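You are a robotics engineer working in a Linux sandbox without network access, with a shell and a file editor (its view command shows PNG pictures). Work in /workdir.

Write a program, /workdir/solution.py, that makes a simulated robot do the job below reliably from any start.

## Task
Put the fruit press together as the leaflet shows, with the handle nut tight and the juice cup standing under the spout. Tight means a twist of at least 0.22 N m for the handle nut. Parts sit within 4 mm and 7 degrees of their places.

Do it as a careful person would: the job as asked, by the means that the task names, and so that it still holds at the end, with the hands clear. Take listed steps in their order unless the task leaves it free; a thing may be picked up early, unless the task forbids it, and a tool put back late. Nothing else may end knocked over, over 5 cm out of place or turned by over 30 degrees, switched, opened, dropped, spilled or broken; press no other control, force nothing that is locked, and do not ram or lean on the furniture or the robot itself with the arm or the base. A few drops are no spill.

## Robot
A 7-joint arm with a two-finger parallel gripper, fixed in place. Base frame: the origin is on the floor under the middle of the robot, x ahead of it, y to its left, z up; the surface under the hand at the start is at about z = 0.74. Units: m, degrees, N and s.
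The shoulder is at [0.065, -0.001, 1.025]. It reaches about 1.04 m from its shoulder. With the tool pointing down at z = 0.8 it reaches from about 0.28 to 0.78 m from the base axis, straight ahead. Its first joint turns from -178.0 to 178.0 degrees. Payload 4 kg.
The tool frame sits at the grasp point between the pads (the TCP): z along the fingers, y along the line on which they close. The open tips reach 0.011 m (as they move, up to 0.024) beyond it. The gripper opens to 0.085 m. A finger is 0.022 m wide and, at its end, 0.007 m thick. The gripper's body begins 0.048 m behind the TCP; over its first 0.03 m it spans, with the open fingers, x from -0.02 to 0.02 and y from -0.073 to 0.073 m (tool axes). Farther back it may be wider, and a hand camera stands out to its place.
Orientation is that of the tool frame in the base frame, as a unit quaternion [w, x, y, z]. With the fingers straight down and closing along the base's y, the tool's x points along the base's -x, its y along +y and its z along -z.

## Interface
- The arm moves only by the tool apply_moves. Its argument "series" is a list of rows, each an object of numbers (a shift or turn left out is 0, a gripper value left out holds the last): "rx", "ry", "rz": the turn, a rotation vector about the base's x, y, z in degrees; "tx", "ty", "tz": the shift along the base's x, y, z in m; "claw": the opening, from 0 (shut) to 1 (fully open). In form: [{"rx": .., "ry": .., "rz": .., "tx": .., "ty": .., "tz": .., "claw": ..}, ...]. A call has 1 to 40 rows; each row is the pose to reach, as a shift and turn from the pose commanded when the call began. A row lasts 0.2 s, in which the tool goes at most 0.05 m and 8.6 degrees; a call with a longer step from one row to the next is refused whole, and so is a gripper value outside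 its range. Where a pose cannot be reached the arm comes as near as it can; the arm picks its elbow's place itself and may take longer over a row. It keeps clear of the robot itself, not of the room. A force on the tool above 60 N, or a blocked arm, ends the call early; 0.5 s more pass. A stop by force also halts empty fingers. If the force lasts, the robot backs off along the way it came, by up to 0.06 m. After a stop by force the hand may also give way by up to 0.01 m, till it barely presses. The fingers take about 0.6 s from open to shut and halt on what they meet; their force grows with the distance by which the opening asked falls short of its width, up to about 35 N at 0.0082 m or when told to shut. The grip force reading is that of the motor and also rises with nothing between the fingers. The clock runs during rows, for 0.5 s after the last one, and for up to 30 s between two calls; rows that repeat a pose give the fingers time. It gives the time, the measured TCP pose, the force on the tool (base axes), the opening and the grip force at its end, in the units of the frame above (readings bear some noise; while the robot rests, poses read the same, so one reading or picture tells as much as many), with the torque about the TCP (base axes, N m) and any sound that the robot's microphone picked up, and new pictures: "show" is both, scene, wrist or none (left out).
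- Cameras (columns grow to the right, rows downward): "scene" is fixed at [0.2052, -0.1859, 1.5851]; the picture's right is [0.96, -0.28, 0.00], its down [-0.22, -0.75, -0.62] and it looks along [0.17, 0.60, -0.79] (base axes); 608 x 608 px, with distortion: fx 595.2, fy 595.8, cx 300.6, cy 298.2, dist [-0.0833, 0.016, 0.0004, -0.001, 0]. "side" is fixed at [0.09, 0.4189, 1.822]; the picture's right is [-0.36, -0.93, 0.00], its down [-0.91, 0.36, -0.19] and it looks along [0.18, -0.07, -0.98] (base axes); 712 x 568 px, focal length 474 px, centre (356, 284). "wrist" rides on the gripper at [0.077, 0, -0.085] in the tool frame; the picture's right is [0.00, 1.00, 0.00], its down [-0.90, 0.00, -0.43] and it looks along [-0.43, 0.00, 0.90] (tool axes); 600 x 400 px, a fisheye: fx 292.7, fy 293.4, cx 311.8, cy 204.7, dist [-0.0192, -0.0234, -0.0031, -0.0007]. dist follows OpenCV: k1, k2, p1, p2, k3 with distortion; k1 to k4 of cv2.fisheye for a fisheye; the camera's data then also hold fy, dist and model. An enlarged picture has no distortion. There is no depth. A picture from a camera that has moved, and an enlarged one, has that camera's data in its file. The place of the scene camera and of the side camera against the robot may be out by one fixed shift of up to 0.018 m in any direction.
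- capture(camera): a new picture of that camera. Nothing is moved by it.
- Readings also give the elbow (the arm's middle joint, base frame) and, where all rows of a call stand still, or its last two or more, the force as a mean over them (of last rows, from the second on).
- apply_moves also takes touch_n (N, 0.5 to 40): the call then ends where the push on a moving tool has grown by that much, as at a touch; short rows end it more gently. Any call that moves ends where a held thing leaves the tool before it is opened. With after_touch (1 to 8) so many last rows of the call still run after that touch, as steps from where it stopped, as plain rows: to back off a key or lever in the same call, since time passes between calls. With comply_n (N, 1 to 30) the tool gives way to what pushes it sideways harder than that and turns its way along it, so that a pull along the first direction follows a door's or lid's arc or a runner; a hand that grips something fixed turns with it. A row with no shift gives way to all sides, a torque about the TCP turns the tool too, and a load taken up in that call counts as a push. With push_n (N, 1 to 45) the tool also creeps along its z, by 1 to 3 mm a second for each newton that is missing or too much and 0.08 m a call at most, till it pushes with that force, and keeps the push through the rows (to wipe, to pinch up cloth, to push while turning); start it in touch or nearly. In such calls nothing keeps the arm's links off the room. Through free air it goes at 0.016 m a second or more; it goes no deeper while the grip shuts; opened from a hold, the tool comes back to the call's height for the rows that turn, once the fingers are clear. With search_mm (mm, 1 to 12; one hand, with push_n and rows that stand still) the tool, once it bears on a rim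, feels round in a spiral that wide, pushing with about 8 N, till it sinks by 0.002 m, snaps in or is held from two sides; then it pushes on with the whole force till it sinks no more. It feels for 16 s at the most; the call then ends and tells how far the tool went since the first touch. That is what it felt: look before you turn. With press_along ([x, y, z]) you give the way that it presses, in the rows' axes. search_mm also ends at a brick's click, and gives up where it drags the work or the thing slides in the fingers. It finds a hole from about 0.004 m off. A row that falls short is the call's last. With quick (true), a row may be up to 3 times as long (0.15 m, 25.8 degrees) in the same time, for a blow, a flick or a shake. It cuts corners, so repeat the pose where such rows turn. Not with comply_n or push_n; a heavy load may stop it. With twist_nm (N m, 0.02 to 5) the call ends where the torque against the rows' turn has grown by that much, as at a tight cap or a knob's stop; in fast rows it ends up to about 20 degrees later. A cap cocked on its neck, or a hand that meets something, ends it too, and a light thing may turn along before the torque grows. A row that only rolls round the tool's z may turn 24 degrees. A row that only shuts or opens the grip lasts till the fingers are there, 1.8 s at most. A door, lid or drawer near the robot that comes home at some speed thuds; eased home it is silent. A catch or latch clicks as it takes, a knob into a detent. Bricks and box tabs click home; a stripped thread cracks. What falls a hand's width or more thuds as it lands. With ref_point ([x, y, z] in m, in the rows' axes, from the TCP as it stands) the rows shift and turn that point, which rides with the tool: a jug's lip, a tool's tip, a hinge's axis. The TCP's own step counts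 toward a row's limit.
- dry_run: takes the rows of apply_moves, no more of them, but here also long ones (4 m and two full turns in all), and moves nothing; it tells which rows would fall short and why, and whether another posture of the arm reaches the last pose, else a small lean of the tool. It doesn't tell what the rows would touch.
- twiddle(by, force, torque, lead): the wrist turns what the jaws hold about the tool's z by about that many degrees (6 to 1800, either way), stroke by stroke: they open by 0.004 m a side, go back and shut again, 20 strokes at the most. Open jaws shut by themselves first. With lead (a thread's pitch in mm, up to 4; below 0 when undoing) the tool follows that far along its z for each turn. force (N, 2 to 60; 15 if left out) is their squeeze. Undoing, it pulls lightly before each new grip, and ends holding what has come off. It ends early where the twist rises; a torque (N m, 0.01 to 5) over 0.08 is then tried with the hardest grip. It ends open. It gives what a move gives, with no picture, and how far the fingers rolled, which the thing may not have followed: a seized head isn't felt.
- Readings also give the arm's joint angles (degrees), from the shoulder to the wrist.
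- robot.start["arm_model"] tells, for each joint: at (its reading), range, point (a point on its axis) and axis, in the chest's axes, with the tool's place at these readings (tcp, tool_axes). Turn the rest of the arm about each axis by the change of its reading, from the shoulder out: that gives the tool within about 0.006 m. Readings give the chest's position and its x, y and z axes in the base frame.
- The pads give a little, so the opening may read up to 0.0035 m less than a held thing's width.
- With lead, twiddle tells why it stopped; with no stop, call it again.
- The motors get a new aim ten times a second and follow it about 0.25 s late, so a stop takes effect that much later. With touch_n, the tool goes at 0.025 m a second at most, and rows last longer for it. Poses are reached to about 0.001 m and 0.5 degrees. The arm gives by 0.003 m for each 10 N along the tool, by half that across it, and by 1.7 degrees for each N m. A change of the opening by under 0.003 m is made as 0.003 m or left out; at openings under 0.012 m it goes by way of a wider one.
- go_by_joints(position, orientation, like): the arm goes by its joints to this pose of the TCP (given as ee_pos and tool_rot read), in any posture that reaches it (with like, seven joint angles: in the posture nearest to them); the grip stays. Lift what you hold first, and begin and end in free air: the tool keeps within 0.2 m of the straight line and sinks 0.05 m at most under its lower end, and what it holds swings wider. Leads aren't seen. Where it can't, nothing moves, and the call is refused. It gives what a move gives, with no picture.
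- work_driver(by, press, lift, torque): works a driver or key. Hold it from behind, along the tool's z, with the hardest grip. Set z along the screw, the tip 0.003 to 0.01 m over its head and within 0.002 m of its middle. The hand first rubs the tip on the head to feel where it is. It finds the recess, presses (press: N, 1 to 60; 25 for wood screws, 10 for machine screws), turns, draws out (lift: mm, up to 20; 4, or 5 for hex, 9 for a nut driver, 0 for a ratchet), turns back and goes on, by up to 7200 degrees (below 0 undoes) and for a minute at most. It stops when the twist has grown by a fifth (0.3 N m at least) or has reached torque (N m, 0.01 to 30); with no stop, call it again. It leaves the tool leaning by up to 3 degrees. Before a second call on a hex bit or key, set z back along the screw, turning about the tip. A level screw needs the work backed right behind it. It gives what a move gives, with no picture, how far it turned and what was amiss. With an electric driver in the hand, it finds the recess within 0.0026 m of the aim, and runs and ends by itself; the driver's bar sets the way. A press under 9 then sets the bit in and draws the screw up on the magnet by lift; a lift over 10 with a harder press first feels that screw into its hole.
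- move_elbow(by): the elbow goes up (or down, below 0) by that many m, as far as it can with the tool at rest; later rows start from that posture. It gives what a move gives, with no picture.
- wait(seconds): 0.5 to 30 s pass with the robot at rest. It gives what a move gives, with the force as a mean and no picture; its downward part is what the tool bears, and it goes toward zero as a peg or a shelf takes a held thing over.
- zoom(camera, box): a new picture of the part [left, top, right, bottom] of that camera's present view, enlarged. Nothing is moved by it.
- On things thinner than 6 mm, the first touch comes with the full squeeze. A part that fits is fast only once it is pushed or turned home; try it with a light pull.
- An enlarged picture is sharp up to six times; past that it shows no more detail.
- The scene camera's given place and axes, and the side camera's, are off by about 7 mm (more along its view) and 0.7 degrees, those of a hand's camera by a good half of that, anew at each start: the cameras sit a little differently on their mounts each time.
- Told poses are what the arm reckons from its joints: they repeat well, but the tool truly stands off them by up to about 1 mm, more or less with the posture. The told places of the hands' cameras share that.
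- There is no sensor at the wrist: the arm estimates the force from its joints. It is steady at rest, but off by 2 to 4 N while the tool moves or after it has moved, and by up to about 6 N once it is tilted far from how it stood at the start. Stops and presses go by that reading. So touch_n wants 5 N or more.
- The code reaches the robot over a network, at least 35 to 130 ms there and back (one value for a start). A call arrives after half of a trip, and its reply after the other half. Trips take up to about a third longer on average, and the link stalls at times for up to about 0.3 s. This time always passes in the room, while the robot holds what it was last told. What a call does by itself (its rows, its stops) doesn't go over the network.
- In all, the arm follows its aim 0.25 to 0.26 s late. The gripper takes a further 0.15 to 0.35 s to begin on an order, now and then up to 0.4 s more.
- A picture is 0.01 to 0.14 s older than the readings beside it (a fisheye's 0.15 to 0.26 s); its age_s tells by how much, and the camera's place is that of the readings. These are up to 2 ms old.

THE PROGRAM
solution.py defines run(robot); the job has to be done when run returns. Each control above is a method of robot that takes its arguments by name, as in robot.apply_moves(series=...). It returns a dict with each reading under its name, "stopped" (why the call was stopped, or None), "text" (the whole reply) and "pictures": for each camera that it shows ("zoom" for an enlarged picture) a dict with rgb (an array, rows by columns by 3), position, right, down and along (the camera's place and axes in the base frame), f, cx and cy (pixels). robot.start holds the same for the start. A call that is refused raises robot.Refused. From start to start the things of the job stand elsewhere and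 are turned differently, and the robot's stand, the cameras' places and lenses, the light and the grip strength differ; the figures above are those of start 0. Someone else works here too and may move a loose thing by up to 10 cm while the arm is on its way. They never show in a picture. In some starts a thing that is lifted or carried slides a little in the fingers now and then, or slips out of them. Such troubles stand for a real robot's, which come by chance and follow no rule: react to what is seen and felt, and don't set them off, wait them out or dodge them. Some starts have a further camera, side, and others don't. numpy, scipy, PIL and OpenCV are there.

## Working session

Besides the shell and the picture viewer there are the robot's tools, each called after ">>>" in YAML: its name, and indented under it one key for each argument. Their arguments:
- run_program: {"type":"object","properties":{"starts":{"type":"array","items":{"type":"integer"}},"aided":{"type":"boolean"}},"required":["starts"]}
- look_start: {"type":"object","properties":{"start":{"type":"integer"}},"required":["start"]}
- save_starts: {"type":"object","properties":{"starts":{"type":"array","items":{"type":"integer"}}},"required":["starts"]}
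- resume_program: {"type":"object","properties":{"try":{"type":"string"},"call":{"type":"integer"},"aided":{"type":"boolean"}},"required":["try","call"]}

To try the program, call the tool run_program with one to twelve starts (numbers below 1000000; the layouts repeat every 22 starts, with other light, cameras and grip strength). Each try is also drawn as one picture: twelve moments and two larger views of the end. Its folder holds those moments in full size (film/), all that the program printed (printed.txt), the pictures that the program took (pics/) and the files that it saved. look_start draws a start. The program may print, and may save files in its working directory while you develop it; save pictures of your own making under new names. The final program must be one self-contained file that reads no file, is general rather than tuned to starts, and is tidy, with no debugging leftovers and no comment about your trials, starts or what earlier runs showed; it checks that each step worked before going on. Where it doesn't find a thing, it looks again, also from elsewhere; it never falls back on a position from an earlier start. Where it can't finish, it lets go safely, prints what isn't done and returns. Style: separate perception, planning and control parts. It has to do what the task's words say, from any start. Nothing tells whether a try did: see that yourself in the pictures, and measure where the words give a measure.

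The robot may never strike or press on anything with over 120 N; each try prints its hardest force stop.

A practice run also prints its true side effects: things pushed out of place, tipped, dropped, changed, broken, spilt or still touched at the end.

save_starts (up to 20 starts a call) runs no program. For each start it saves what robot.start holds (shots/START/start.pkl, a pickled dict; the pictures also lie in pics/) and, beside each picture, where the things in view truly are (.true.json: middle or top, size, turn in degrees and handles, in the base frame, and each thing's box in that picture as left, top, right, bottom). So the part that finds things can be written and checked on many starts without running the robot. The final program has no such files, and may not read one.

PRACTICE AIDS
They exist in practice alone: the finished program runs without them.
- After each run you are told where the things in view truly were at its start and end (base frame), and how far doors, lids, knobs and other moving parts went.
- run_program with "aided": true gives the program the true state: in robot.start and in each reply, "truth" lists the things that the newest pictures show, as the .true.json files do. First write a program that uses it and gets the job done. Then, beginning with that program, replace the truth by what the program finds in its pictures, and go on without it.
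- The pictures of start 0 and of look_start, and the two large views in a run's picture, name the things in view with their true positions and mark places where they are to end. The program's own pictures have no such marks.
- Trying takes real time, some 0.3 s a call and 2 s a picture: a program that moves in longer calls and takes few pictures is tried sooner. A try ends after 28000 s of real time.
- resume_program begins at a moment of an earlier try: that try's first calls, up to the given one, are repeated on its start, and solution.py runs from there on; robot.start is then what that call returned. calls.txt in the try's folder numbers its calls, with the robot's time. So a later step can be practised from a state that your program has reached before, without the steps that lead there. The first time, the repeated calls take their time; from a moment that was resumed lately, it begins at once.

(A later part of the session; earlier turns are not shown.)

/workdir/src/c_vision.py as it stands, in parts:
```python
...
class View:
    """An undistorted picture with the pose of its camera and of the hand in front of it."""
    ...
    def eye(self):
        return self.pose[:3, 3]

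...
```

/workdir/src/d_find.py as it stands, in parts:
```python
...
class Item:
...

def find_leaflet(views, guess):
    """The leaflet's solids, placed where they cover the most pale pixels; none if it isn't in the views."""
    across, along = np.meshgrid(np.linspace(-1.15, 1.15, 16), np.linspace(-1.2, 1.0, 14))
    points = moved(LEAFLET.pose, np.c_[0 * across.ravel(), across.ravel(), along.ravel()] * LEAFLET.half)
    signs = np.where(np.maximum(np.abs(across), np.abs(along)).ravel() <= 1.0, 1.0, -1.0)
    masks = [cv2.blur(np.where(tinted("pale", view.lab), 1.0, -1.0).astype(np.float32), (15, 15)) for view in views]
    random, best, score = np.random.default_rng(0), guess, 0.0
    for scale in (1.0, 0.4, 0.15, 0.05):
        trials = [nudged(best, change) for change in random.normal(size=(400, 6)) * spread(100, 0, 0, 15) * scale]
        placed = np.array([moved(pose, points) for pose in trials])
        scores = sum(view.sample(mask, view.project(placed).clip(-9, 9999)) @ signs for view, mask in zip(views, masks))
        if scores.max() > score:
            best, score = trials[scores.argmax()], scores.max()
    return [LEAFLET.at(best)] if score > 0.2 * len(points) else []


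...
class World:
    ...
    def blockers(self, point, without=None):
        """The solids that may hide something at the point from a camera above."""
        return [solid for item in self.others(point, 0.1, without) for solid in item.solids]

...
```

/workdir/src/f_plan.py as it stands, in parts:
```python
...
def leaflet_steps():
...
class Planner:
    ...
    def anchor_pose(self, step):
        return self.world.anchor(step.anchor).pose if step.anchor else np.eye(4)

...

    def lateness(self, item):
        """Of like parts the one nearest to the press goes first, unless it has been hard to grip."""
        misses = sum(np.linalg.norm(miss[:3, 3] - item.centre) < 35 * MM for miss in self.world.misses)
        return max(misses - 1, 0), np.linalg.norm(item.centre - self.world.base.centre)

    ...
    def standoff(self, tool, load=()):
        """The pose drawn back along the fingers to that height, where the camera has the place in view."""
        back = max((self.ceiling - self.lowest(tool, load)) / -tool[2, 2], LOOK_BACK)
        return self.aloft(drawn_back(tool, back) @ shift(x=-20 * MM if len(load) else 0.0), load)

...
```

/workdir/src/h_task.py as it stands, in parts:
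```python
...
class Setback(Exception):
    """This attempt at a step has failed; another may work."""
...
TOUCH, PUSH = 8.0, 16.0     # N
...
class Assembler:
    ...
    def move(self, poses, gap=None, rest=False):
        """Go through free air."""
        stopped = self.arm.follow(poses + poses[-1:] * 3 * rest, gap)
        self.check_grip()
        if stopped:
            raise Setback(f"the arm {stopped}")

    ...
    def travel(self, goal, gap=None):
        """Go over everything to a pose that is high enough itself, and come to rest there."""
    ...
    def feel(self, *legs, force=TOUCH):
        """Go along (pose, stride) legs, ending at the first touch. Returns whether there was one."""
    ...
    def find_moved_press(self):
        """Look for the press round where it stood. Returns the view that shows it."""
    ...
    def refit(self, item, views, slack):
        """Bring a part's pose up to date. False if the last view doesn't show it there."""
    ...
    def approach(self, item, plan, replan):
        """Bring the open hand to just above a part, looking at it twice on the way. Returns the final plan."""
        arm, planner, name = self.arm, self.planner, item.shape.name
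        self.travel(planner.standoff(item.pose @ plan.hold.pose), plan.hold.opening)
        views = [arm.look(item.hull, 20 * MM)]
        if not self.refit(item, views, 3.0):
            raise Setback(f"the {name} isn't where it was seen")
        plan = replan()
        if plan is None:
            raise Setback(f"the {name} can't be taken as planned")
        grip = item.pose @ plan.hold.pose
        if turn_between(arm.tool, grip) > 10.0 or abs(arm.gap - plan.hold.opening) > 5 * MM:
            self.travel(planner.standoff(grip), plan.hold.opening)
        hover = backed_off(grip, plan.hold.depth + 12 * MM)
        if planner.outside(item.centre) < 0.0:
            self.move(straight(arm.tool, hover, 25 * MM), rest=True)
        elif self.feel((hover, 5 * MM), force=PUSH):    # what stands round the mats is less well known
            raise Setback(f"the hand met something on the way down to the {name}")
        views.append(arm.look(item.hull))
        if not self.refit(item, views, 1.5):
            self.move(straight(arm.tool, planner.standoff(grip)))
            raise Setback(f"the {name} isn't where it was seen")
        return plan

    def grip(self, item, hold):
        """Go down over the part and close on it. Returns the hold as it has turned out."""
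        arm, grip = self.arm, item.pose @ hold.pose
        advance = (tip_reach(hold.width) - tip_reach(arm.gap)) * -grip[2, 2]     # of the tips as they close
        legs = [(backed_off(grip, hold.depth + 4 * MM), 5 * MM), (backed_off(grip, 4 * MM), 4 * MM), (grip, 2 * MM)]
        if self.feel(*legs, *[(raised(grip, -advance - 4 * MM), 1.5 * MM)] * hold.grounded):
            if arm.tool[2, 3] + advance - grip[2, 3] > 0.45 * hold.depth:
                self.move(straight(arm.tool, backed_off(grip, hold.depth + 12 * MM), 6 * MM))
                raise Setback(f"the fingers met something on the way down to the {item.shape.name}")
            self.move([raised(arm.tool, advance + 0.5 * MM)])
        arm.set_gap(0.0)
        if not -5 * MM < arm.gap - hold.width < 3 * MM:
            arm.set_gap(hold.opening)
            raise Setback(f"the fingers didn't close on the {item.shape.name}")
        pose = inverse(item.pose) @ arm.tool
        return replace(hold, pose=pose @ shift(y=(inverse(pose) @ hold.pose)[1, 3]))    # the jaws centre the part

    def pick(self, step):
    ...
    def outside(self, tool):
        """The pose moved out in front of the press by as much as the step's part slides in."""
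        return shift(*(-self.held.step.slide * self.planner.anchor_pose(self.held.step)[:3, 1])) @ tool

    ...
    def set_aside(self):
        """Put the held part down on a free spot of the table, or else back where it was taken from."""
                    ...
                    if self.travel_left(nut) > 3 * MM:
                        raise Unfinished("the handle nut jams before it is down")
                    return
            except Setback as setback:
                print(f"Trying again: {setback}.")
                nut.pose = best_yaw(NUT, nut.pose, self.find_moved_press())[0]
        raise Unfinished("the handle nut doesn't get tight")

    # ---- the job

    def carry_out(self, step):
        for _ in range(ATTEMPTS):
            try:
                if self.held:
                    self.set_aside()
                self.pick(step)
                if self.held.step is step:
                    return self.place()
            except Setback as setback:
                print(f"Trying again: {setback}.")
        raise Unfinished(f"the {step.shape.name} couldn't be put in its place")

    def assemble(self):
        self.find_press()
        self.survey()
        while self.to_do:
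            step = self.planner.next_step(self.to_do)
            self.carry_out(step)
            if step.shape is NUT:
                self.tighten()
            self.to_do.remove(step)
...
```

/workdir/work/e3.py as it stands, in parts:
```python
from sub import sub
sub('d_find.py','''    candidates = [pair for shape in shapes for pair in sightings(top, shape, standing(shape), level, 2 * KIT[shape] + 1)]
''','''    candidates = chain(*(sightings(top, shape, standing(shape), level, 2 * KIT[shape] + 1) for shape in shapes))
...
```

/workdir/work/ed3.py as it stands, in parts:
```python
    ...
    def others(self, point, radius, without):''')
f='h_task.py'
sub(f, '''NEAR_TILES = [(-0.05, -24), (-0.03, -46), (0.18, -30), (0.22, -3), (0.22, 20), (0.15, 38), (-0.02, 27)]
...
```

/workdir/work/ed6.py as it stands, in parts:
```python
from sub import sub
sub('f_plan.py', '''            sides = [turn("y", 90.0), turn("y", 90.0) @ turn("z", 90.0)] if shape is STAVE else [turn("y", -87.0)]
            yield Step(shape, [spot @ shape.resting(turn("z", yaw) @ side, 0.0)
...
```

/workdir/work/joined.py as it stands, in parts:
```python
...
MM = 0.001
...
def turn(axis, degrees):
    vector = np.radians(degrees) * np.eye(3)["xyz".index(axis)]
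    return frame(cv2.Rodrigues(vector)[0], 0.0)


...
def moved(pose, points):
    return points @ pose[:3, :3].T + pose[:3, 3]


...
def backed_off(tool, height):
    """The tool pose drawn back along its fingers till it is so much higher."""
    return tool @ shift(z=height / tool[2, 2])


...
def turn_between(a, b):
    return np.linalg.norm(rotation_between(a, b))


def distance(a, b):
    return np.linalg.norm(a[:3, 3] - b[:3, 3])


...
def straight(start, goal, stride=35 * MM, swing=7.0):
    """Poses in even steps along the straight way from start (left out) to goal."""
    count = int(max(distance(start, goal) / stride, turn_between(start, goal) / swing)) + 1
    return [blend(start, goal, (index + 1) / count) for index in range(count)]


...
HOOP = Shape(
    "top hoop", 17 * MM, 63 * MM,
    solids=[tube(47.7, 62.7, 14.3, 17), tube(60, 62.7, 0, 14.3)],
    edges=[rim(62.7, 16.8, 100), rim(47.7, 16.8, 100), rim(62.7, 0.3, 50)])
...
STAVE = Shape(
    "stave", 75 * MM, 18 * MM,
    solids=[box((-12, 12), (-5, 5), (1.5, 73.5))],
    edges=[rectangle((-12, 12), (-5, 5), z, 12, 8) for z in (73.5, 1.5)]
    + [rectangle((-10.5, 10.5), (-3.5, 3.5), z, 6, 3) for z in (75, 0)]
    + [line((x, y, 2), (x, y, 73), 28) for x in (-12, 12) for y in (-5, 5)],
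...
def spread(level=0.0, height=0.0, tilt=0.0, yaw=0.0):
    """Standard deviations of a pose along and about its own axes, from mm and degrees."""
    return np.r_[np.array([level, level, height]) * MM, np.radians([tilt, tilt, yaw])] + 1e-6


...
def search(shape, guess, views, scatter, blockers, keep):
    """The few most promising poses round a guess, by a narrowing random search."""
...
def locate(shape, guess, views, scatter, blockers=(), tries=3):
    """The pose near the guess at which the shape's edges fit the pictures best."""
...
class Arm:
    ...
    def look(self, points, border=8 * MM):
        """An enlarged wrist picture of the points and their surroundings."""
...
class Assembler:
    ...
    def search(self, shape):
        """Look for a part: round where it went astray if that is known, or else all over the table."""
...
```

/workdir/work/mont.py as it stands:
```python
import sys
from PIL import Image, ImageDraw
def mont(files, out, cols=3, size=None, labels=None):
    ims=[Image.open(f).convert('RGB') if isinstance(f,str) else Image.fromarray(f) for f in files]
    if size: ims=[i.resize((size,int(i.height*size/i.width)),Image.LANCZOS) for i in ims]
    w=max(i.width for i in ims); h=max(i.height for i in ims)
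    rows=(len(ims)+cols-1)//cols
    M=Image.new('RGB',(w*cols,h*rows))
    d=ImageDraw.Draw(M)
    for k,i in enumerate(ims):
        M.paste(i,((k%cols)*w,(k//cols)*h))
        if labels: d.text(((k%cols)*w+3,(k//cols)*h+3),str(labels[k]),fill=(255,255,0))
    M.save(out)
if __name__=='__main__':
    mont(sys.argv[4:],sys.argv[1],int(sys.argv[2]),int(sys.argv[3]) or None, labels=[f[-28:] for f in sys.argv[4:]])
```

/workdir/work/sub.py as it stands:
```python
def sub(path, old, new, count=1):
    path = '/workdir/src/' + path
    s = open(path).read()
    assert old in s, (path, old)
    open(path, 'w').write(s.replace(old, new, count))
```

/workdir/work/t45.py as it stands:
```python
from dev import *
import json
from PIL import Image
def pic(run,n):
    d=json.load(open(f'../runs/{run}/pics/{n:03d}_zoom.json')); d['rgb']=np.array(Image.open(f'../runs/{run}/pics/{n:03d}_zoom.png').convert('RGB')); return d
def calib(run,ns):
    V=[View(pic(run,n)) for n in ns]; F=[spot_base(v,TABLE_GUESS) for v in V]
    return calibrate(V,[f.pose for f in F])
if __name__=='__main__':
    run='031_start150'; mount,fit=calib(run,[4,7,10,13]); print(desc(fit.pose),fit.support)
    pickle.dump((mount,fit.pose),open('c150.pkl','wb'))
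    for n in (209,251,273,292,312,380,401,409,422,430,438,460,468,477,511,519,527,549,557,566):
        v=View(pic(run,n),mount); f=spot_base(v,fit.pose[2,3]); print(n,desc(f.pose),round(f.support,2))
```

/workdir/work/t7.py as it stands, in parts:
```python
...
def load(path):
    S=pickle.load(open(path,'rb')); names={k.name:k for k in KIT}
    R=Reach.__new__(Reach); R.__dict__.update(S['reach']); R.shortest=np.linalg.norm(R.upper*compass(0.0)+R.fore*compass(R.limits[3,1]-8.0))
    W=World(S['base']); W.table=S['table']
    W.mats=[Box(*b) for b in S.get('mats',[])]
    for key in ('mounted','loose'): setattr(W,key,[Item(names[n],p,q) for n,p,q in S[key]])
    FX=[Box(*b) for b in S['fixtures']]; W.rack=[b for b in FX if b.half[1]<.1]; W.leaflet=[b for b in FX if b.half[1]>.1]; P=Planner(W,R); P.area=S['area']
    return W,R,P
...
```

```bash
cd /workdir/work; cat > t48.py <<'EOF'
from t45 import *
run='031_start150'; mount,_=pickle.load(open('c150.pkl','rb'))
for n in (231,234,237):
    v=View(pic(run,n),mount); print(n,v.eye.round(3),np.round(pic(run,n)['along'],3))
EOF
python3 t48.py; cd ..; cat src/z_debug.py; grep -n "^def spread" -A8 src/*.py; grep -n "^def locate(" -A45 src/c_vision.py; cat work/t7.py | head -30; ls shots | head -30
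```

```text
231 [0.426 0.379 1.091] [-0.358 -0.04  -0.933]
234 [0.455 0.316 1.062] [-0.411  0.416 -0.811]
237 [0.429 0.367 0.858] [-0.394  0.251 -0.884]


# ---------------- development only ----------------
import pickle as _pickle, os as _os, sys as _sys, traceback as _tb
RESUME = None
_log = open('log.txt', 'w') if __name__ != 'S' else None
_track = open('track.txt', 'w')
_state = dict(a=None, n=0, views={})
def _p(*a):
    A = _state['a']; t = A.arm.reading['time_s'] if A else 0
    print(f"[{t:.0f}|c{_state.get('calls',0)}]", *a, file=_log, flush=True)
def _d(T): return f"[{T[0,3]*1000:.1f} {T[1,3]*1000:.1f} {T[2,3]*1000:.1f}] y{bearing(T[:3,0]):.1f} t{tilt(T):.1f}"
def _draw(view, shape, pose, blockers, label):
    rec = _state['views'].get(id(view))
    if rec is None or rec[0] is not view:
        _state['n'] += 1
        im = (np.clip(cv2.cvtColor(view.lab, cv2.COLOR_Lab2BGR), 0, 1) * 255).astype('u1')
        rec = (view, im, f"v{_state['n']:03d}", []); _state['views'] = {id(view): rec}
    im = rec[1]
    m = match(shape, pose, view, blockers, 2.0); r = misfit(view, m, pose)
    allowed = max(1.0, 0.3 * MM / view.pixel_size(moved(pose, shape.pivot)))
    for u, w, e in zip(view.project(moved(pose, m[0])), m[3], r):
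        cv2.circle(im, (int(u[0] * 8), int(u[1] * 8)), 11, (0, 255, 255) if w > .4 and abs(e) < allowed else (255, 0, 255), -1, cv2.LINE_AA, 3)
    rec[3].append(label); cv2.putText(im, label, (5, 20 * len(rec[3])), 0, .6, (255, 255, 255), 2)
    _os.makedirs('fits', exist_ok=True); cv2.imwrite(f'fits/{rec[2]}.jpg', im)
    return rec[2]
_locate = locate
def locate(shape, guess, views, scatter, blockers=(), tries=3):
    fit = _locate(shape, guess, views, scatter, blockers, tries)
    who = _sys._getframe(1).f_code.co_name
    if who in ('relocate', 'locate_held'): who = {'relocate': 're', 'locate_held': 'held'}[who] + ('' if who == 'locate_held' else _sys._getframe(2).f_code.co_name[:7])
    if who not in ('examine', '<listcomp>', '<genexpr>', 'spot_base', 'locate', 'detect_fallen'):
        last = assess(shape, fit.pose, views[-1:], blockers)
        name = _draw(views[-1], shape, fit.pose, blockers, f"{who} {shape.name} {last.support:.2f}")
        d = (moved(fit.pose, shape.pivot) - moved(guess, shape.pivot)) * 1000; r = rotation_between(guess, fit.pose)
        if who == 'held': d = views[-1].tool[:3, :3].T @ d; r = views[-1].tool[:3, :3].T @ r
        _p(f"  {name} {who} {shape.name.split()[-1]} {_d(fit.pose)} s{fit.support:.2f}/{last.support:.2f} n{last.seen:.0f} d{np.round(d,1).tolist()} r{np.round(r,1).tolist()}")
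        _os.makedirs('cases', exist_ok=True)
        _pickle.dump(dict(shape=shape.name, guess=guess, scatter=scatter, fit=fit.pose, views=[(getattr(v,'pic',None), v.mount, v.tool, v.gap) for v in views],
                          blockers=[(type(b).__name__, {k:v for k,v in b.__dict__.items() if k!='corners'}) for b in blockers]), open(f'cases/{name}_{who}_{shape.name.split()[-1]}.pkl', 'wb'))
    return fit
_take = Arm.take
def _tk(self, reading, aim=None):
    self.reading = reading; r = _take(self, reading, aim)
    if aim is not None: print(f"c{_state.get('calls',0)} {_sys._getframe(2).f_code.co_name}/{_sys._getframe(3).f_code.co_name}/{_sys._getframe(4).f_code.co_name} n{self.samples} e{np.round((self.tool[:3,3]-aim[:3,3])*1000,1).tolist()} r{np.round(rotation_between(aim,self.tool),2).tolist()} {'STOP' if r else ''} F{reading['contact_force']} q{self.joints.round().astype(int).tolist()}", file=_track, flush=True)
    return r
Arm.take = _tk
_align = Arm.align
def _al(self, camera):
    _align(self, camera); print('   look seat', (self.seat[:3, 3] * 1000).round(2), 'offset', (self.offset * 1000).round(2), 'res', ((self.tool[:3, 3] - self.told - self.offset) * 1000).round(2), 'aim', ((self.tool[:3, 3] - self.aim[:3, 3]) * 1000).round(2), file=_track, flush=True)
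Arm.align = _al
_fallen = detect_fallen
def detect_fallen(views, shape, world):
    import time; t = time.time(); found = _fallen(views, shape, world); name = ''; view = views[-1]
    for i in found: name = _draw(view, shape, i.pose, world.blockers(i.centre), f"fallen {shape.name} {i.quality:.2f}")
    _p(f"  {name} fallen #{_state.get('nf', 0) + 1} x{len(views)} {shape.name} {time.time()-t:.0f}s", [f"{_d(i.pose)} q{i.quality:.2f}" for i in found])
    _state['nf'] = _state.get('nf', 0) + 1; _os.makedirs('cases', exist_ok=True); it = lambda L: [(i.shape.name, i.pose, i.quality) for i in L]
    _pickle.dump(dict(shape=shape.name, view=(view.pic, view.mount, view.tool, view.gap), views=[(v.pic, v.mount, v.tool, v.gap) for v in views], table=world.table, base=world.base.pose, mounted=it(world.mounted), loose=it(world.loose)), open(f"cases/fallen{_state['nf']:03d}.pkl", 'wb'))
    return found
_vinit = View.__init__
def _vi(self, picture, *a, **k):
    _vinit(self, picture, *a, **k); self.pic = {k: v for k, v in picture.items() if k != 'rgb'}; self.pic['jpg'] = cv2.imencode('.jpg', np.asarray(picture['rgb']), [1, 93])[1]
View.__init__ = _vi
class _Robot:
    def __init__(self, robot): self._r = robot
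    def __getattr__(self, name):
        f = getattr(self._r, name)
        if name in ('start', 'Refused'): return f
        def call(**kw):
            assert _state.get('calls', 0) < 3500, 'too many calls'
            r = f(**kw); _state['calls'] = _state.get('calls', 0) + 1
            if r.get('stopped') or 'out of reach' in r['text'] or 'sound' in r['text'] or 'heard' in r['text'] or name in ('twiddle', 'go_by_joints') or 'search_mm' in kw:
                extra = [l for l in r['text'].split('\n') if not l.startswith(('time_s', 'ee_pos', 'tool_rot', 'elbow', 'joints allow', 'chest', 'moment', 'gripper_force'))]
                _p('  !', name, {k: v for k, v in kw.items() if k not in ('series', 'position', 'orientation', 'like')}, ' | '.join(extra)[:420])
            return r
        return call
def _wrap(name, before=None, after=None):
    f = getattr(Assembler, name)
    def g(self, *a, **k):
        if before: before(self, *a, **k)
        try: r = f(self, *a, **k)
        except (Setback, Unfinished) as e:
            if not getattr(e, 'told', 0): e.told = 1; _p('  X', name, e)
            raise
        if after: after(self, r, *a, **k)
        return r
    setattr(Assembler, name, g)
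def _plan(p): return f"L{lean(p.hold.pose):.0f}{'+' if (inverse(tilt_to(p.hold.pose[:3,2]))@p.hold.pose)[:3,0]@p.hold.pose[:3,2]>=0 else '-'} w{p.hold.width*1000:.0f} dep{p.hold.depth*1000:.0f} d{p.drop*1000:.0f} c{p.cost:.1f}{'' if p.step.anchor else ' PARK'}"
def _save(self, step):
    k = len(self.world.mounted); _p(f"STEP {k} {step.shape.name}")
    W = self.world; it = lambda L: [(i.shape.name, i.pose, i.quality) for i in L]
    _pickle.dump(dict(call=_state.get('calls', 0), offset=self.arm.offset, pairs=self.arm.pairs, mount=self.arm.mount, seat=self.arm.seat, lens=self.arm.lens, reach=self.reach.__dict__, table=W.table, base=W.base.pose, mounted=it(W.mounted), loose=it(W.loose), mats=[(b.pose, b.half) for b in W.mats],
                      fixtures=[(b.pose, b.half) for b in W.rack + W.leaflet], area=self.planner.area), open(f'state{k}.pkl', 'wb'))
_wrap('carry_out', before=_save)
_wrap('find_press', after=lambda s, r: _p('mount', np.round(s.arm.mount[:3, 3] * 1000, 1), 'base', _d(s.world.base.pose)))
_wrap('survey', after=lambda s, r: _p('survey', ' '.join(f'{i.shape.name.split()[-1]}{i.quality*100:.0f}' for i in s.world.loose), 'lacking', [x.name for x in KIT if len(s.world.loose_parts(x)) < KIT[x]], len(s.world.rack), len(s.world.leaflet), [(m.half[:2] * 2000).round().tolist() for m in s.world.mats]))
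_wrap('approach', after=lambda s, r, *a: _p('  plan', _plan(r), 'tw', r.step.twist, 'q', s.arm.joints.round().astype(int).tolist()))
_wrap('wind', after=lambda s, r, nut, a: _p(f"  wound {a} {r} left {s.travel_left(nut)*1000:.1f} yaw {bearing(nut.pose[:3,0]):.0f} F{s.arm.reading['contact_force']} M{s.arm.reading['moment']} q{s.arm.joints.round().astype(int).tolist()} gap {s.arm.gap*1000:.1f}"))
_wrap('grip', after=lambda s, r, *a: _p(f"  gripped gap {s.arm.gap*1000:.1f} force {s.arm.reading['gripper_force']} F{s.arm.reading['contact_force']}"))
_wrap('lower', before=lambda s: _p('  place', _plan(s.held), 'q', s.arm.joints.round().astype(int).tolist()), after=lambda s, r: _p(f"  lowered {r} h {s.height_over_seat()*1000:.1f} F{s.arm.reading['contact_force']}"))
for _n in ('place', 'unfold', 'line_up', 'search', 'find_moved_press', 'move', 'set_aside', 'pick', 'tighten', 'withdraw'): _wrap(_n, before=(lambda s, *a, _n=_n, **k: _p('  >', _n)) if _n in ('unfold', 'search', 'find_moved_press', 'set_aside', 'tighten') else None)
_wrap('refit_held', after=lambda s, r, *a, **k: k and r and _p('  SLID'))
_wrap('confirm', after=lambda s, r, item, v: _p(f'  confirm {bool(r)} {_d(item.pose)} ->', r and f'{_d(r.pose)} q{r.quality:.2f}'))
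_wrap('work_in', after=lambda s, r: _p(f'  worked {r} h {s.height_over_seat()*1000:.1f}', _err(s)))
def _err(s):
    if not s.held: return ''
    E = inverse(s.seat_pose()) @ s.arm.tool @ inverse(s.held.hold.pose)
    return f"e{np.round(E[:3,3]*1000,1).tolist()} r{np.round(Rotation.from_matrix(E[:3,:3]).as_rotvec(degrees=True),1).tolist()}"
_wrap('feel', before=lambda s, *a, **k: s.held and _p('    pre ', _err(s)), after=lambda s, r, *a, **k: s.held and _p('    post', _err(s), r))
_wrap('look_at_seat', after=lambda s, r, *a: _p('    seen', _err(s)) if a else None)
_init = Assembler.__init__
def _ai(self, robot):
    if RESUME:
        S = _pickle.load(open(RESUME, 'rb')); names = {k.name: k for k in KIT}
        self.arm = Arm.__new__(Arm); A = self.arm; A.robot = robot; A.reach = Reach.__new__(Reach); A.reach.__dict__.update(S['reach'])
        A.aim, A.samples, A.offset, A.pairs = None, 0, S.get('offset', np.zeros(3)), S.get('pairs', []); A.take(robot.wait(seconds=0.5)); self.astray = None; A.lens, A.seat, A.mount = S['lens'], S['seat'], S['mount']; self.reach = A.reach; self.held = None
        W = self.world = World(S['base']); W.table = S['table']
        W.mats = [Box(*b) for b in S.get('mats', [])]
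        for key in ('mounted', 'loose'): setattr(W, key, [Item(names[n], p, q) for n, p, q in S[key]])
        FX = [Box(*b) for b in S['fixtures']]; W.rack = [b for b in FX if b.half[1] < .1]; W.leaflet = [b for b in FX if b.half[1] > .1]; self.planner = Planner(W, self.reach); self.planner.area = S['area']
        self.find_press = self.survey = lambda: None
        _state['calls'] = S['call'] + 1
        self.to_do = leaflet_steps()
        for m in W.mounted:
            self.to_do.remove(min((s for s in self.to_do if s.shape is m.shape), key=lambda s: distance(self.planner.anchor_pose(s) @ s.seats[0], m.pose)))
    else: _init(self, robot)
    _state['a'] = self
Assembler.__init__ = _ai
_run = run
def run(robot):
    try: _run(_Robot(robot))
    except Exception: _p(_tb.format_exc()); raise
    _p('END', len(_state['a'].world.mounted))
src/c_vision.py:107:def spread(level=0.0, height=0.0, tilt=0.0, yaw=0.0):
src/c_vision.py-108-    """Standard deviations of a pose along and about its own axes, from mm and degrees."""
src/c_vision.py-109-    return np.r_[np.array([level, level, height]) * MM, np.radians([tilt, tilt, yaw])] + 1e-6
src/c_vision.py-110-
src/c_vision.py-111-
src/c_vision.py-112-def visible_edges(shape, pose, view, blockers):
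src/c_vision.py-113-    """The shape's edge points, in its own frame, that the view can show."""
src/c_vision.py-114-    eye = moved(inverse(pose), view.eye)
src/c_vision.py-115-    edges = shape.outline(eye)
218:def locate(shape, guess, views, scatter, blockers=(), tries=3):
219-    """The pose near the guess at which the shape's edges fit the pictures best."""
220-    if not shape.period:
221-        scatter = np.r_[scatter[:5], 1e-6]
222-    starts = search(shape, guess, views, scatter, blockers, tries)
223-    fits = [polish(shape, start, guess, views, scatter, blockers) for start in starts]
224-    fit = max(fits, key=lambda fit: fit.support * fit.seen ** 0.3)
225-    if len(views) == 1:
226-        return fit
227-    # The arm stands a little off its readings, so the last view has the last word.
228-    return locate(shape, fit.pose, views[-1:], np.minimum(scatter, spread(0.7, 0.5, 0.3, 0.4)), blockers, tries=2)
229-
230-
231-def best_yaw(shape, pose, view, count=1):
232-    """The pose turned about its axis to where the shape agrees best with the picture."""
233-    edges = shape.outline(moved(inverse(pose), view.eye))
234-    poses = np.array([pose @ turn("z", yaw) for yaw in np.arange(0.0, shape.period, 1.5)])
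235-    scores = agreement(view, edges, poses, 1.5)
236-    peaks = np.flatnonzero((scores >= np.roll(scores, 1)) & (scores >= np.roll(scores, -1)))
237-    return list(poses[peaks[np.argsort(-scores[peaks])[:count]]])
238-
239-
240-def calibrate(views, poses):
241-    """The wrist camera's true seat and the base's pose, from the base as each view alone shows it."""
242-    guess, values = poses[0], np.zeros(12)
243-    scatter = np.r_[spread(20, 20, 0.15, 5), spread(6, 6, 0.6, 0.6)]
244-    mounts = [view.mount for view in views]
245-    for reach in (2.0, 3.0, 2.0, 2.0):
246-        found = [match(BASE, pose, view, (), reach) for view, pose in zip(views, poses)]
247-
248-        def residuals(trial):
249-            pose, mount = nudged(guess, trial[:6]), nudged(np.eye(4), trial[6:])
250-            return np.concatenate([misfit(view, m, pose, view.told @ mount) for view, m in zip(views, found)])
251-
252-        for tolerance in (30.0, 5.0, 1.5):
253-            values = settle(residuals, np.concatenate([m[3] for m in found]), values, scatter, tolerance)
254-        poses = [nudged(guess, values[:6])] * len(views)
255-        for view in views:
256-            view.mount = nudged(np.eye(4), values[6:])
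257-    mount, support = views[0].mount, min(assess(BASE, poses[0], [view]).support for view in views)
258-    for view, before in zip(views, mounts):
259-        view.mount = before
260-    return mount, Fit(poses[0], support)
261-
262-
263-class TopView:
from dev import *
def load(path):
    S=pickle.load(open(path,'rb')); names={k.name:k for k in KIT}
    R=Reach.__new__(Reach); R.__dict__.update(S['reach']); R.shortest=np.linalg.norm(R.upper*compass(0.0)+R.fore*compass(R.limits[3,1]-8.0))
    W=World(S['base']); W.table=S['table']
    W.mats=[Box(*b) for b in S.get('mats',[])]
    for key in ('mounted','loose'): setattr(W,key,[Item(names[n],p,q) for n,p,q in S[key]])
    FX=[Box(*b) for b in S['fixtures']]; W.rack=[b for b in FX if b.half[1]<.1]; W.leaflet=[b for b in FX if b.half[1]>.1]; P=Planner(W,R); P.area=S['area']
    return W,R,P
if __name__=='__main__':
  for s,out in ((0,0),(3,0),(7,0),(10,0),(7,.05),(7,.1)):
    W,R,P=load(f'../runs/011_start{s}/state18.pkl'); step=leaflet_steps()[18]
    if out: W.move_press(W.base,shift(*(out*compass(R.azimuth(W.base.centre))))@W.base.pose)
    nut=[i for i in W.loose if i.shape is NUT][0]
    t=time.time(); p=P.transfer(nut,step,shift(.3,.3,1.1)@pointing_down(45,0))
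    print(s,'r',round(R.radius(W.base.centre),3),p and (p.hold.kind,round(p.cost,2),R.posture(W.base.pose@p.seat@p.hold.pose).round()),round(time.time()-t,1))
    nut.pose=W.base.pose@p.seat@turn('z',-80); W.loose.remove(nut); W.mounted.append(nut); o=[]
    for k in range(5):
        t=time.time(); q=P.stroke(nut)
        o.append(f"{q.hold.kind[0]}/{q.hold.kind[3]} {q.step.twist:.0f} c{q.cost:.1f} j7 {R.posture(nut.pose@q.hold.pose)[6]:.0f} {time.time()-t:.1f}s"); nut.pose=nut.pose@turn('z',-q.step.twist)
    print('   ',' | '.join(o))
0
1
10
11
12
13
14
15
16
17
18
19
2
3
4
5
6
7
8
9
```

```bash
cd /workdir; cat > work/t49.py <<'EOF'
import re,glob,numpy as np,collections
big=[];N=0
for f in sorted(glob.glob('runs/02[5-9]_*/log.txt')+glob.glob('runs/030_*/log.txt')):
    L=open(f).read().split('\n'); fits=[]
    for l in L:
        m=re.search(r'(v\d+) re\w* (\w+) \[(.*?)\] y(\S+) t(\S+) s([\d.]+)/',l)
        if m: fits.append((m[1],m[2],np.array(m[3].split(),float),float(m[4]),float(m[5]),float(m[6])))
        if ' plan ' in l and fits:
            by=collections.OrderedDict()
            for x in fits: by.setdefault(x[0],[]).append(x)
            ch=[v[1] if len(v)>1 and v[1][5]>v[0][5]+.06 else v[0] for v in by.values()]
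            if len(ch)>=2:
                a,b=ch[-2:]; N+=1
                dy=abs((a[3]-b[3]+180)%360-180); dt=abs(a[4]-b[4])
                if max(dy,dt)>3: big.append((f[5:-8],b[0],b[1],round(dy,1),round(dt,1),round(a[4]),round(np.linalg.norm(a[2]-b[2]),1)))
            fits=[]
print(N,len(big)); [print(b) for b in big[:45]]
EOF
python3 work/t49.py
```

```text
1431 76
('025_start62', 'v194', 'stave', 0.1, 4.6, 5, np.float64(6.7))
('027_start66', 'v125', 'stave', 0.2, 3.5, 93, np.float64(2.6))
('027_start69', 'v084', 'stave', 0.1, 3.6, 94, np.float64(2.5))
('027_start69', 'v102', 'stave', 7.0, 0.0, 90, np.float64(0.2))
('027_start73', 'v237', 'stave', 0.1, 4.8, 95, np.float64(4.2))
('027_start73', 'v362', 'stave', 0.0, 4.9, 85, np.float64(4.5))
('027_start76', 'v032', 'stave', 1.0, 3.9, 89, np.float64(3.7))
('027_start76', 'v073', 'stave', 0.1, 4.8, 95, np.float64(5.5))
('027_start76', 'v077', 'stave', 0.1, 3.8, 86, np.float64(1.4))
('027_start76', 'v080', 'stave', 0.1, 4.5, 86, np.float64(2.4))
('027_start76', 'v103', 'stave', 0.1, 4.7, 85, np.float64(2.6))
('027_start76', 'v106', 'stave', 0.1, 4.6, 85, np.float64(3.0))
('027_start76', 'v112', 'stave', 0.1, 4.6, 85, np.float64(3.1))
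('027_start76', 'v115', 'stave', 0.1, 4.8, 85, np.float64(2.6))
('027_start76', 'v121', 'stave', 0.1, 4.7, 85, np.float64(2.9))
('027_start76', 'v127', 'stave', 0.1, 4.7, 85, np.float64(2.5))
('027_start76', 'v130', 'stave', 0.1, 4.3, 86, np.float64(2.6))
('027_start76', 'v136', 'stave', 0.0, 4.7, 85, np.float64(2.8))
('027_start76', 'v145', 'stave', 0.1, 4.7, 85, np.float64(2.3))
('027_start76', 'v148', 'stave', 0.0, 4.6, 85, np.float64(2.7))
('027_start76', 'v151', 'stave', 0.1, 4.6, 85, np.float64(2.5))
('027_start76', 'v158', 'stave', 0.5, 3.7, 99, np.float64(7.0))
('027_start76', 'v185', 'stave', 0.1, 3.8, 86, np.float64(2.4))
('027_start76', 'v188', 'stave', 0.0, 4.8, 94, np.float64(4.6))
('027_start76', 'v191', 'stave', 0.0, 4.6, 85, np.float64(2.6))
('027_start76', 'v206', 'stave', 0.1, 4.7, 85, np.float64(2.6))
('027_start76', 'v212', 'stave', 0.1, 4.6, 85, np.float64(2.5))
('027_start76', 'v218', 'stave', 0.1, 4.6, 85, np.float64(2.5))
('027_start76', 'v227', 'stave', 0.1, 4.7, 85, np.float64(2.5))
('027_start76', 'v233', 'stave', 0.1, 4.3, 86, np.float64(2.6))
('027_start76', 'v238', 'stave', 0.0, 5.9, 84, np.float64(4.5))
('027_start76', 'v244', 'stave', 0.1, 4.7, 85, np.float64(2.8))
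('027_start76', 'v250', 'stave', 0.1, 4.4, 86, np.float64(2.1))
('027_start76', 'v256', 'stave', 0.1, 4.5, 85, np.float64(2.6))
('027_start76', 'v259', 'stave', 0.1, 4.5, 95, np.float64(4.7))
('027_start76', 'v265', 'stave', 0.1, 4.8, 85, np.float64(3.0))
('027_start76', 'v274', 'stave', 0.2, 4.4, 86, np.float64(2.5))
('027_start76', 'v277', 'stave', 0.0, 4.6, 85, np.float64(2.7))
('027_start76', 'v280', 'stave', 0.1, 4.7, 85, np.float64(2.6))
('027_start76', 'v283', 'stave', 0.1, 3.6, 86, np.float64(1.9))
('027_start76', 'v286', 'stave', 0.1, 4.8, 85, np.float64(2.6))
('027_start76', 'v300', 'stave', 0.2, 4.7, 85, np.float64(2.7))
('027_start76', 'v306', 'stave', 0.1, 4.4, 86, np.float64(2.8))
('027_start76', 'v312', 'stave', 0.1, 4.8, 85, np.float64(2.9))
('027_start76', 'v318', 'stave', 0.1, 4.6, 85, np.float64(2.7))
```

```bash
cd /workdir; sed -i 's/if max(dy,dt)>3:/if max(dy,dt)>5:/' work/t49.py; python3 work/t49.py; grep -n "STEP\|  X " runs/027_start76/log.txt | cut -c1-120 | head -8; sed -n 100,217p src/c_vision.py
```

```text
1431 10
('027_start69', 'v102', 'stave', 7.0, 0.0, 90, np.float64(0.2))
('027_start76', 'v238', 'stave', 0.0, 5.9, 84, np.float64(4.5))
('027_start80', 'v261', 'stave', 1.1, 11.2, 101, np.float64(3.5))
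('027_start80', 'v763', 'cup', 179.9, 0.1, 90, np.float64(1.2))
('027_start83', 'v233', 'stave', 19.3, 0.0, 90, np.float64(0.8))
('028_start103', 'v034', 'stave', 41.7, 0.0, 90, np.float64(0.3))
('028_start103', 'v117', 'stave', 0.0, 5.4, 95, np.float64(11.7))
('028_start103', 'v135', 'stave', 0.0, 5.2, 95, np.float64(10.7))
('028_start106', 'v089', 'stave', 49.5, 2.1, 92, np.float64(3.3))
('028_start106', 'v092', 'stave', 74.0, 2.6, 90, np.float64(3.6))
4:[92|c26] STEP 0 socket ring
8:[110|c31]   X approach the socket ring isn't where it was seen
27:[149|c45]   X move the socket ring slipped out of the hand
57:[202|c67] STEP 1 drain disc
64:[227|c76]   X move the drain disc slipped out of the hand
86:[284|c98] STEP 2 stave
93:[301|c108]   X move the stave slipped out of the hand
142:[397|c146] STEP 3 stave
class Fit:
    pose: np.ndarray
    support: float          # share of the edges in sight that the pictures bear out
    weakest: float = 0.0    # that share among the edges that run in the worst direction
    seen: float = 0.0       # number of edge points in sight, for each picture


def spread(level=0.0, height=0.0, tilt=0.0, yaw=0.0):
    """Standard deviations of a pose along and about its own axes, from mm and degrees."""
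    return np.r_[np.array([level, level, height]) * MM, np.radians([tilt, tilt, yaw])] + 1e-6


def visible_edges(shape, pose, view, blockers):
    """The shape's edge points, in its own frame, that the view can show."""
    eye = moved(inverse(pose), view.eye)
    edges = shape.outline(eye)
    edges = edges[view.contains(view.project(moved(pose, edges[:, :3])))]
    points = moved(pose, edges[:, :3])
    hidden = np.zeros(len(edges), bool)
    for solid in shape.solids:
        hidden |= solid.cuts(edges[:, :3], eye, -0.4 * MM)
    for solid in view.hand + list(blockers):
        hidden |= solid.cuts(points, view.eye, 0.8 * MM)
    return edges[~hidden]


def agreement(view, edges, poses, blur):
    """How well the edges lie on the picture's, for each of many poses."""
    placed = np.einsum("hij,nkj->hnki", poses[:, :3, :3], edges.reshape(-1, 2, 3))
    placed[:, :, 0] += poses[:, None, :3, 3]
    pixels, normals = view.edge_normals(placed.reshape(len(poses), -1, 6))
    found = view.sample(view.edge_field(blur), pixels)
    x, y = normals[..., 0], normals[..., 1]
    return (found[..., 0] * (x * x - y * y) + found[..., 1] * 2 * x * y).sum(1)


def search(shape, guess, views, scatter, blockers, keep):
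    """The few most promising poses round a guess, by a narrowing random search."""
    random = np.random.default_rng(0)
    sights = [(view, visible_edges(shape, guess, view, blockers)) for view in views]
    sights = [(view, edges[::len(edges) // 160 + 1]) for view, edges in sights if len(edges)]
    if not sights:
        return [guess]
    stride = max(scatter[:3].max(), MM) / min(view.pixel_size(moved(guess, shape.pivot)) for view in views)
    elite = np.zeros((1, 6))
    for scale in (1.0, 0.4, 0.15, 0.06):
        changes = elite[np.arange(900) % len(elite)]
        changes[len(elite):] += random.normal(size=(900 - len(elite), 6)) * scatter * scale
        local = np.tile(np.eye(4), (len(changes), 1, 1))
        local[:, :3, :3] = Rotation.from_rotvec(changes[:, 3:]).as_matrix()
        local[:, :3, 3] = changes[:, :3] + shape.pivot - local[:, :3, :3] @ shape.pivot
        blur = 1.5 * 2 ** int(np.clip(round(np.log2(stride * scale / 4.5)), 0, 3))
        scores = sum(agreement(view, edges, guess @ local, blur) for view, edges in sights)
        order = list(np.argsort(-scores)[:200])
        chosen = []
        while order and len(chosen) < 24:
            chosen.append(order[0])
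            apart = np.linalg.norm((changes[order] - changes[order[0]]) / scatter, axis=1)
            order = [index for index, gap in zip(order, apart) if gap > max(scale, 0.25)]
        elite = changes[chosen]
    return [nudged(guess, change, shape.pivot) for change in elite[:keep]]


def match(shape, pose, view, blockers, reach):
    """The visible edge points with the picture's edges next to them: points, pixels, normals, weights."""
    edges = visible_edges(shape, pose, view, blockers)
    if not len(edges):
        return edges[:, :3], np.zeros((0, 2)), np.zeros((0, 2)), np.zeros(0)
    pixels, normals = view.edge_normals(moved_edges(pose, edges))
    offsets, weights = view.find_edges(pixels, normals, reach)
    return edges[:, :3], pixels + offsets[:, None] * normals, normals, weights


def misfit(view, matches, pose, camera=None):
    points, pixels, normals, _ = matches
    return ((view.project(moved(pose, points), camera) - pixels) * normals).sum(1)


def settle(residuals, weights, start, scatter, tolerance):
    """Robust least squares, with a prior that keeps the unknowns near zero."""
    values = start.copy()
    # Points on one edge err together, so all of them count as a few dozen measurements.
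    trust = 40.0 / max(weights.sum(), 40.0) / 0.35 ** 2
    errors = residuals(values)
    slopes = np.array([(residuals(values + step) - errors) / 1e-5 for step in 1e-5 * np.eye(len(values))]).T
    for _ in range(5):
        left = errors + slopes @ (values - start)
        weighted = slopes.T * (trust * weights / (1 + (left / tolerance) ** 2) ** 2)
        values -= np.linalg.solve(weighted @ slopes + np.diag(scatter ** -2.0), weighted @ left + values / scatter ** 2)
    return values


def assess(shape, pose, views, blockers=()):
    borne, normals = np.zeros(0), np.zeros((0, 2))
    for view in views:
        matches = match(shape, pose, view, blockers, 2.0)
        allowed = max(1.0, 0.3 * MM / view.pixel_size(moved(pose, shape.pivot)))
        borne = np.r_[borne, matches[3] * np.exp(-(misfit(view, matches, pose) / allowed) ** 2)]
        normals = np.r_[normals, matches[2]]
    shares = np.linalg.eigvals(np.linalg.solve(normals.T @ normals + np.eye(2), normals.T * borne @ normals))
    return Fit(pose, float(borne.sum() / max(len(borne), 25)), float(shares.real.min()), len(borne) / len(views))


def polish(shape, start, guess, views, scatter, blockers):
    """Pull the edges from the start pose onto those of the pictures; the guess is the prior."""
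    local = inverse(guess) @ start
    change = np.r_[moved(local, shape.pivot) - shape.pivot, Rotation.from_matrix(local[:3, :3]).as_rotvec()]
    for reach in (5.0, 3.0, 2.0):
        found = [match(shape, nudged(guess, change, shape.pivot), view, blockers, reach) for view in views]

        def residuals(values):
            pose = nudged(guess, values, shape.pivot)
            return np.concatenate([misfit(view, matches, pose) for view, matches in zip(views, found)])

        change = settle(residuals, np.concatenate([m[3] for m in found]), change, scatter, 0.6 * reach)
    return assess(shape, nudged(guess, change, shape.pivot), views, blockers)
```

```bash
cd /workdir; cat > work/e1.py <<'EOF'
from sub import sub
sub('h_task.py', '''        """Bring the open hand to just above a part, looking at it twice on the way. Returns the final plan."""
        arm, planner, name = self.arm, self.planner, item.shape.name
        self.travel(planner.standoff(item.pose @ plan.hold.pose), plan.hold.opening)
        views = [arm.look(item.hull, 20 * MM)]
        if not self.refit(item, views, 3.0):
            raise Setback(f"the {name} isn't where it was seen")
        plan = replan()
        if plan is None:
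            raise Setback(f"the {name} can't be taken as planned")
        grip = item.pose @ plan.hold.pose
        if turn_between(arm.tool, grip) > 10.0 or abs(arm.gap - plan.hold.opening) > 5 * MM:
            self.travel(planner.standoff(grip), plan.hold.opening)
        hover = backed_off(grip, plan.hold.depth + 12 * MM)
        if planner.outside(item.centre) < 0.0:
            self.move(straight(arm.tool, hover, 25 * MM), rest=True)
        elif self.feel((hover, 5 * MM), force=PUSH):    # what stands round the mats is less well known
            raise Setback(f"the hand met something on the way down to the {name}")
        views.append(arm.look(item.hull))
        if not self.refit(item, views, 1.5):
            self.move(straight(arm.tool, planner.standoff(grip)))
            raise Setback(f"the {name} isn't where it was seen")
        return plan
''', '''        """Bring the open hand to just above a part, looking at it on the way. Returns the final plan."""
        arm, planner, name = self.arm, self.planner, item.shape.name
        self.travel(planner.standoff(item.pose @ plan.hold.pose), plan.hold.opening)
        views = [arm.look(item.hull, 20 * MM)]
        found = self.refit(item, views, 3.0)
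        while found and len(views) < 4:
            plan = replan()
            if plan is None:
                raise Setback(f"the {name} can't be taken as planned")
            grip = item.pose @ plan.hold.pose
            if turn_between(arm.tool, grip) > 10.0 or abs(arm.gap - plan.hold.opening) > 5 * MM:
                self.travel(planner.standoff(grip), plan.hold.opening)
            hover = backed_off(grip, plan.hold.depth + 12 * MM)
            if planner.outside(item.centre) < 0.0:
                self.move(straight(arm.tool, hover, 25 * MM), rest=True)
            elif self.feel((hover, 5 * MM), force=PUSH):    # what stands round the mats is less well known
                raise Setback(f"the hand met something on the way down to the {name}")
            views.append(arm.look(item.hull))
            found = self.refit(item, views, 1.5)
            if found and turn_between(grip, item.pose @ plan.hold.pose) < 6.0:      # the room was checked for this turn
                return plan
            self.move(straight(arm.tool, planner.standoff(grip)))
        raise Setback(f"the {name} isn't where it was seen")
''')
sub('h_task.py', '''        arm, grip = self.arm, item.pose @ hold.pose
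        advance''', '''        arm, hover, grip = self.arm, self.arm.tool, item.pose @ hold.pose
        advance''')
sub('h_task.py', '''straight(arm.tool, backed_off(grip, hold.depth + 12 * MM), 6 * MM))''', '''straight(arm.tool, hover, 6 * MM))''')
sub('h_task.py', '''    # ---- the job

''', '''    # ---- the job

    def straighten_staves(self):
        """Set anew any stave that has been knocked into a lean, where it would stop the hoop or the plate."""
        self.find_moved_press()
        staves = [item for item in self.world.mounted if item.shape is STAVE]
        view = self.arm.look(np.vstack([item.hull for item in staves]))
        for item, pose in leaning(staves, view, self.world):
            print("A stave leans in its slot and is set anew.")
            step = self.planner.step_for(item)
            self.world.mounted.remove(item)
            self.world.loose.append(Item(STAVE, pose))
            self.carry_out(step)

''')
sub('h_task.py', '''                    self.set_aside()
                self.pick(step)
''', '''                    self.set_aside()
                if step.shape is HOOP and self.astray is None:
                    self.straighten_staves()
                self.pick(step)
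''')
sub('f_plan.py', '''    def lateness(self, item):''', '''    def step_for(self, item):
        """The leaflet's step that has put a part where it is in the press."""
        return min((step for step in leaflet_steps() if step.shape is item.shape),
                   key=lambda step: distance(self.anchor_pose(step) @ step.seats[0], item.pose))

    def lateness(self, item):''')
sub('d_find.py', '''def find_leaflet(views, guess):''', '''def leaning(staves, view, world):
    """Those of the staves whose tops a view from above shows out of line with the rest, and how they stand."""
    fits = []
    for item in staves:
        guesses = (item.pose @ turn("x", angle) for angle in (0.0, -4.5, 4.5))
        fits.append(max((locate(STAVE, guess, [view], spread(1.2, 1, 1, 1.5), world.blockers(item.centre, item))
                         for guess in guesses), key=lambda fit: fit.support))
    offsets = np.array([moved(fit.pose, STAVE.pivot) - moved(item.pose, STAVE.pivot) for item, fit in zip(staves, fits)])
    sideways = np.linalg.norm((offsets - np.median(offsets, axis=0))[:, :2], axis=1)
    return [(item, fit.pose) for item, fit, by in zip(staves, fits, sideways) if fit.support > 0.55 and by > 3.5 * MM]


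def find_leaflet(views, guess):''')
EOF
cd work; python3 e1.py; cd ..; awk 'length>120' src/[a-h]*.py
paste <(grep -E "zoom" runs/031_start150/calls.txt | awk '{print $1,$2}') <(ls runs/031_start150/pics | grep zoom.png | sort -n) | awk '$3+0>=370 && $3+0<=425' | tr '\n' ';'; python3 work/mont.py work/m.png 5 300 $(ls runs/031_start150/pics/*_zoom.png | awk -F/ '{n=$NF+0; if (n>=365 && n<=412) print}' | head -20); ls runs/030_start5003 runs/030_start7771 | head -70 | tr '\n' ' '
```

```text
    offsets = np.array([moved(fit.pose, STAVE.pivot) - moved(item.pose, STAVE.pivot) for item, fit in zip(staves, fits)])
322 864.7	371_zoom.png;323 865.1	372_zoom.png;325 868.2	374_zoom.png;326 868.6	375_zoom.png;331 878.7	380_zoom.png;333 883.9	382_zoom.png;336 890.1	385_zoom.png;339 896.7	388_zoom.png;341 905.4	390_zoom.png;343 914.9	393_zoom.png;345 919.9	395_zoom.png;350 931.1	400_zoom.png;351 931.6	401_zoom.png;353 934.1	403_zoom.png;354 934.6	404_zoom.png;359 944.6	409_zoom.png;361 947.5	411_zoom.png;363 954.2	413_zoom.png;365 961.0	415_zoom.png;370 971.2	421_zoom.png;371 971.7	422_zoom.png;373 974.2	424_zoom.png;374 974.7	425_zoom.png;runs/030_start5003: calls.txt cases film film.png fits log.txt pics printed.txt solution.py state0.pkl state1.pkl state10.pkl state11.pkl state12.pkl state13.pkl state14.pkl state15.pkl state16.pkl state17.pkl state18.pkl state19.pkl state2.pkl state3.pkl state4.pkl state5.pkl state6.pkl state7.pkl state8.pkl state9.pkl track.txt  runs/030_start7771: calls.txt cases film film.png fits log.txt pics printed.txt solution.py state0.pkl state1.pkl state10.pkl state11.pkl state12.pkl state13.pkl state14.pkl state15.pkl state16.pkl state17.pkl state18.pkl state19.pkl state2.pkl state3.pkl state4.pkl state5.pkl state6.pkl state7.pkl state8.pkl state9.pkl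 track.txt 
```

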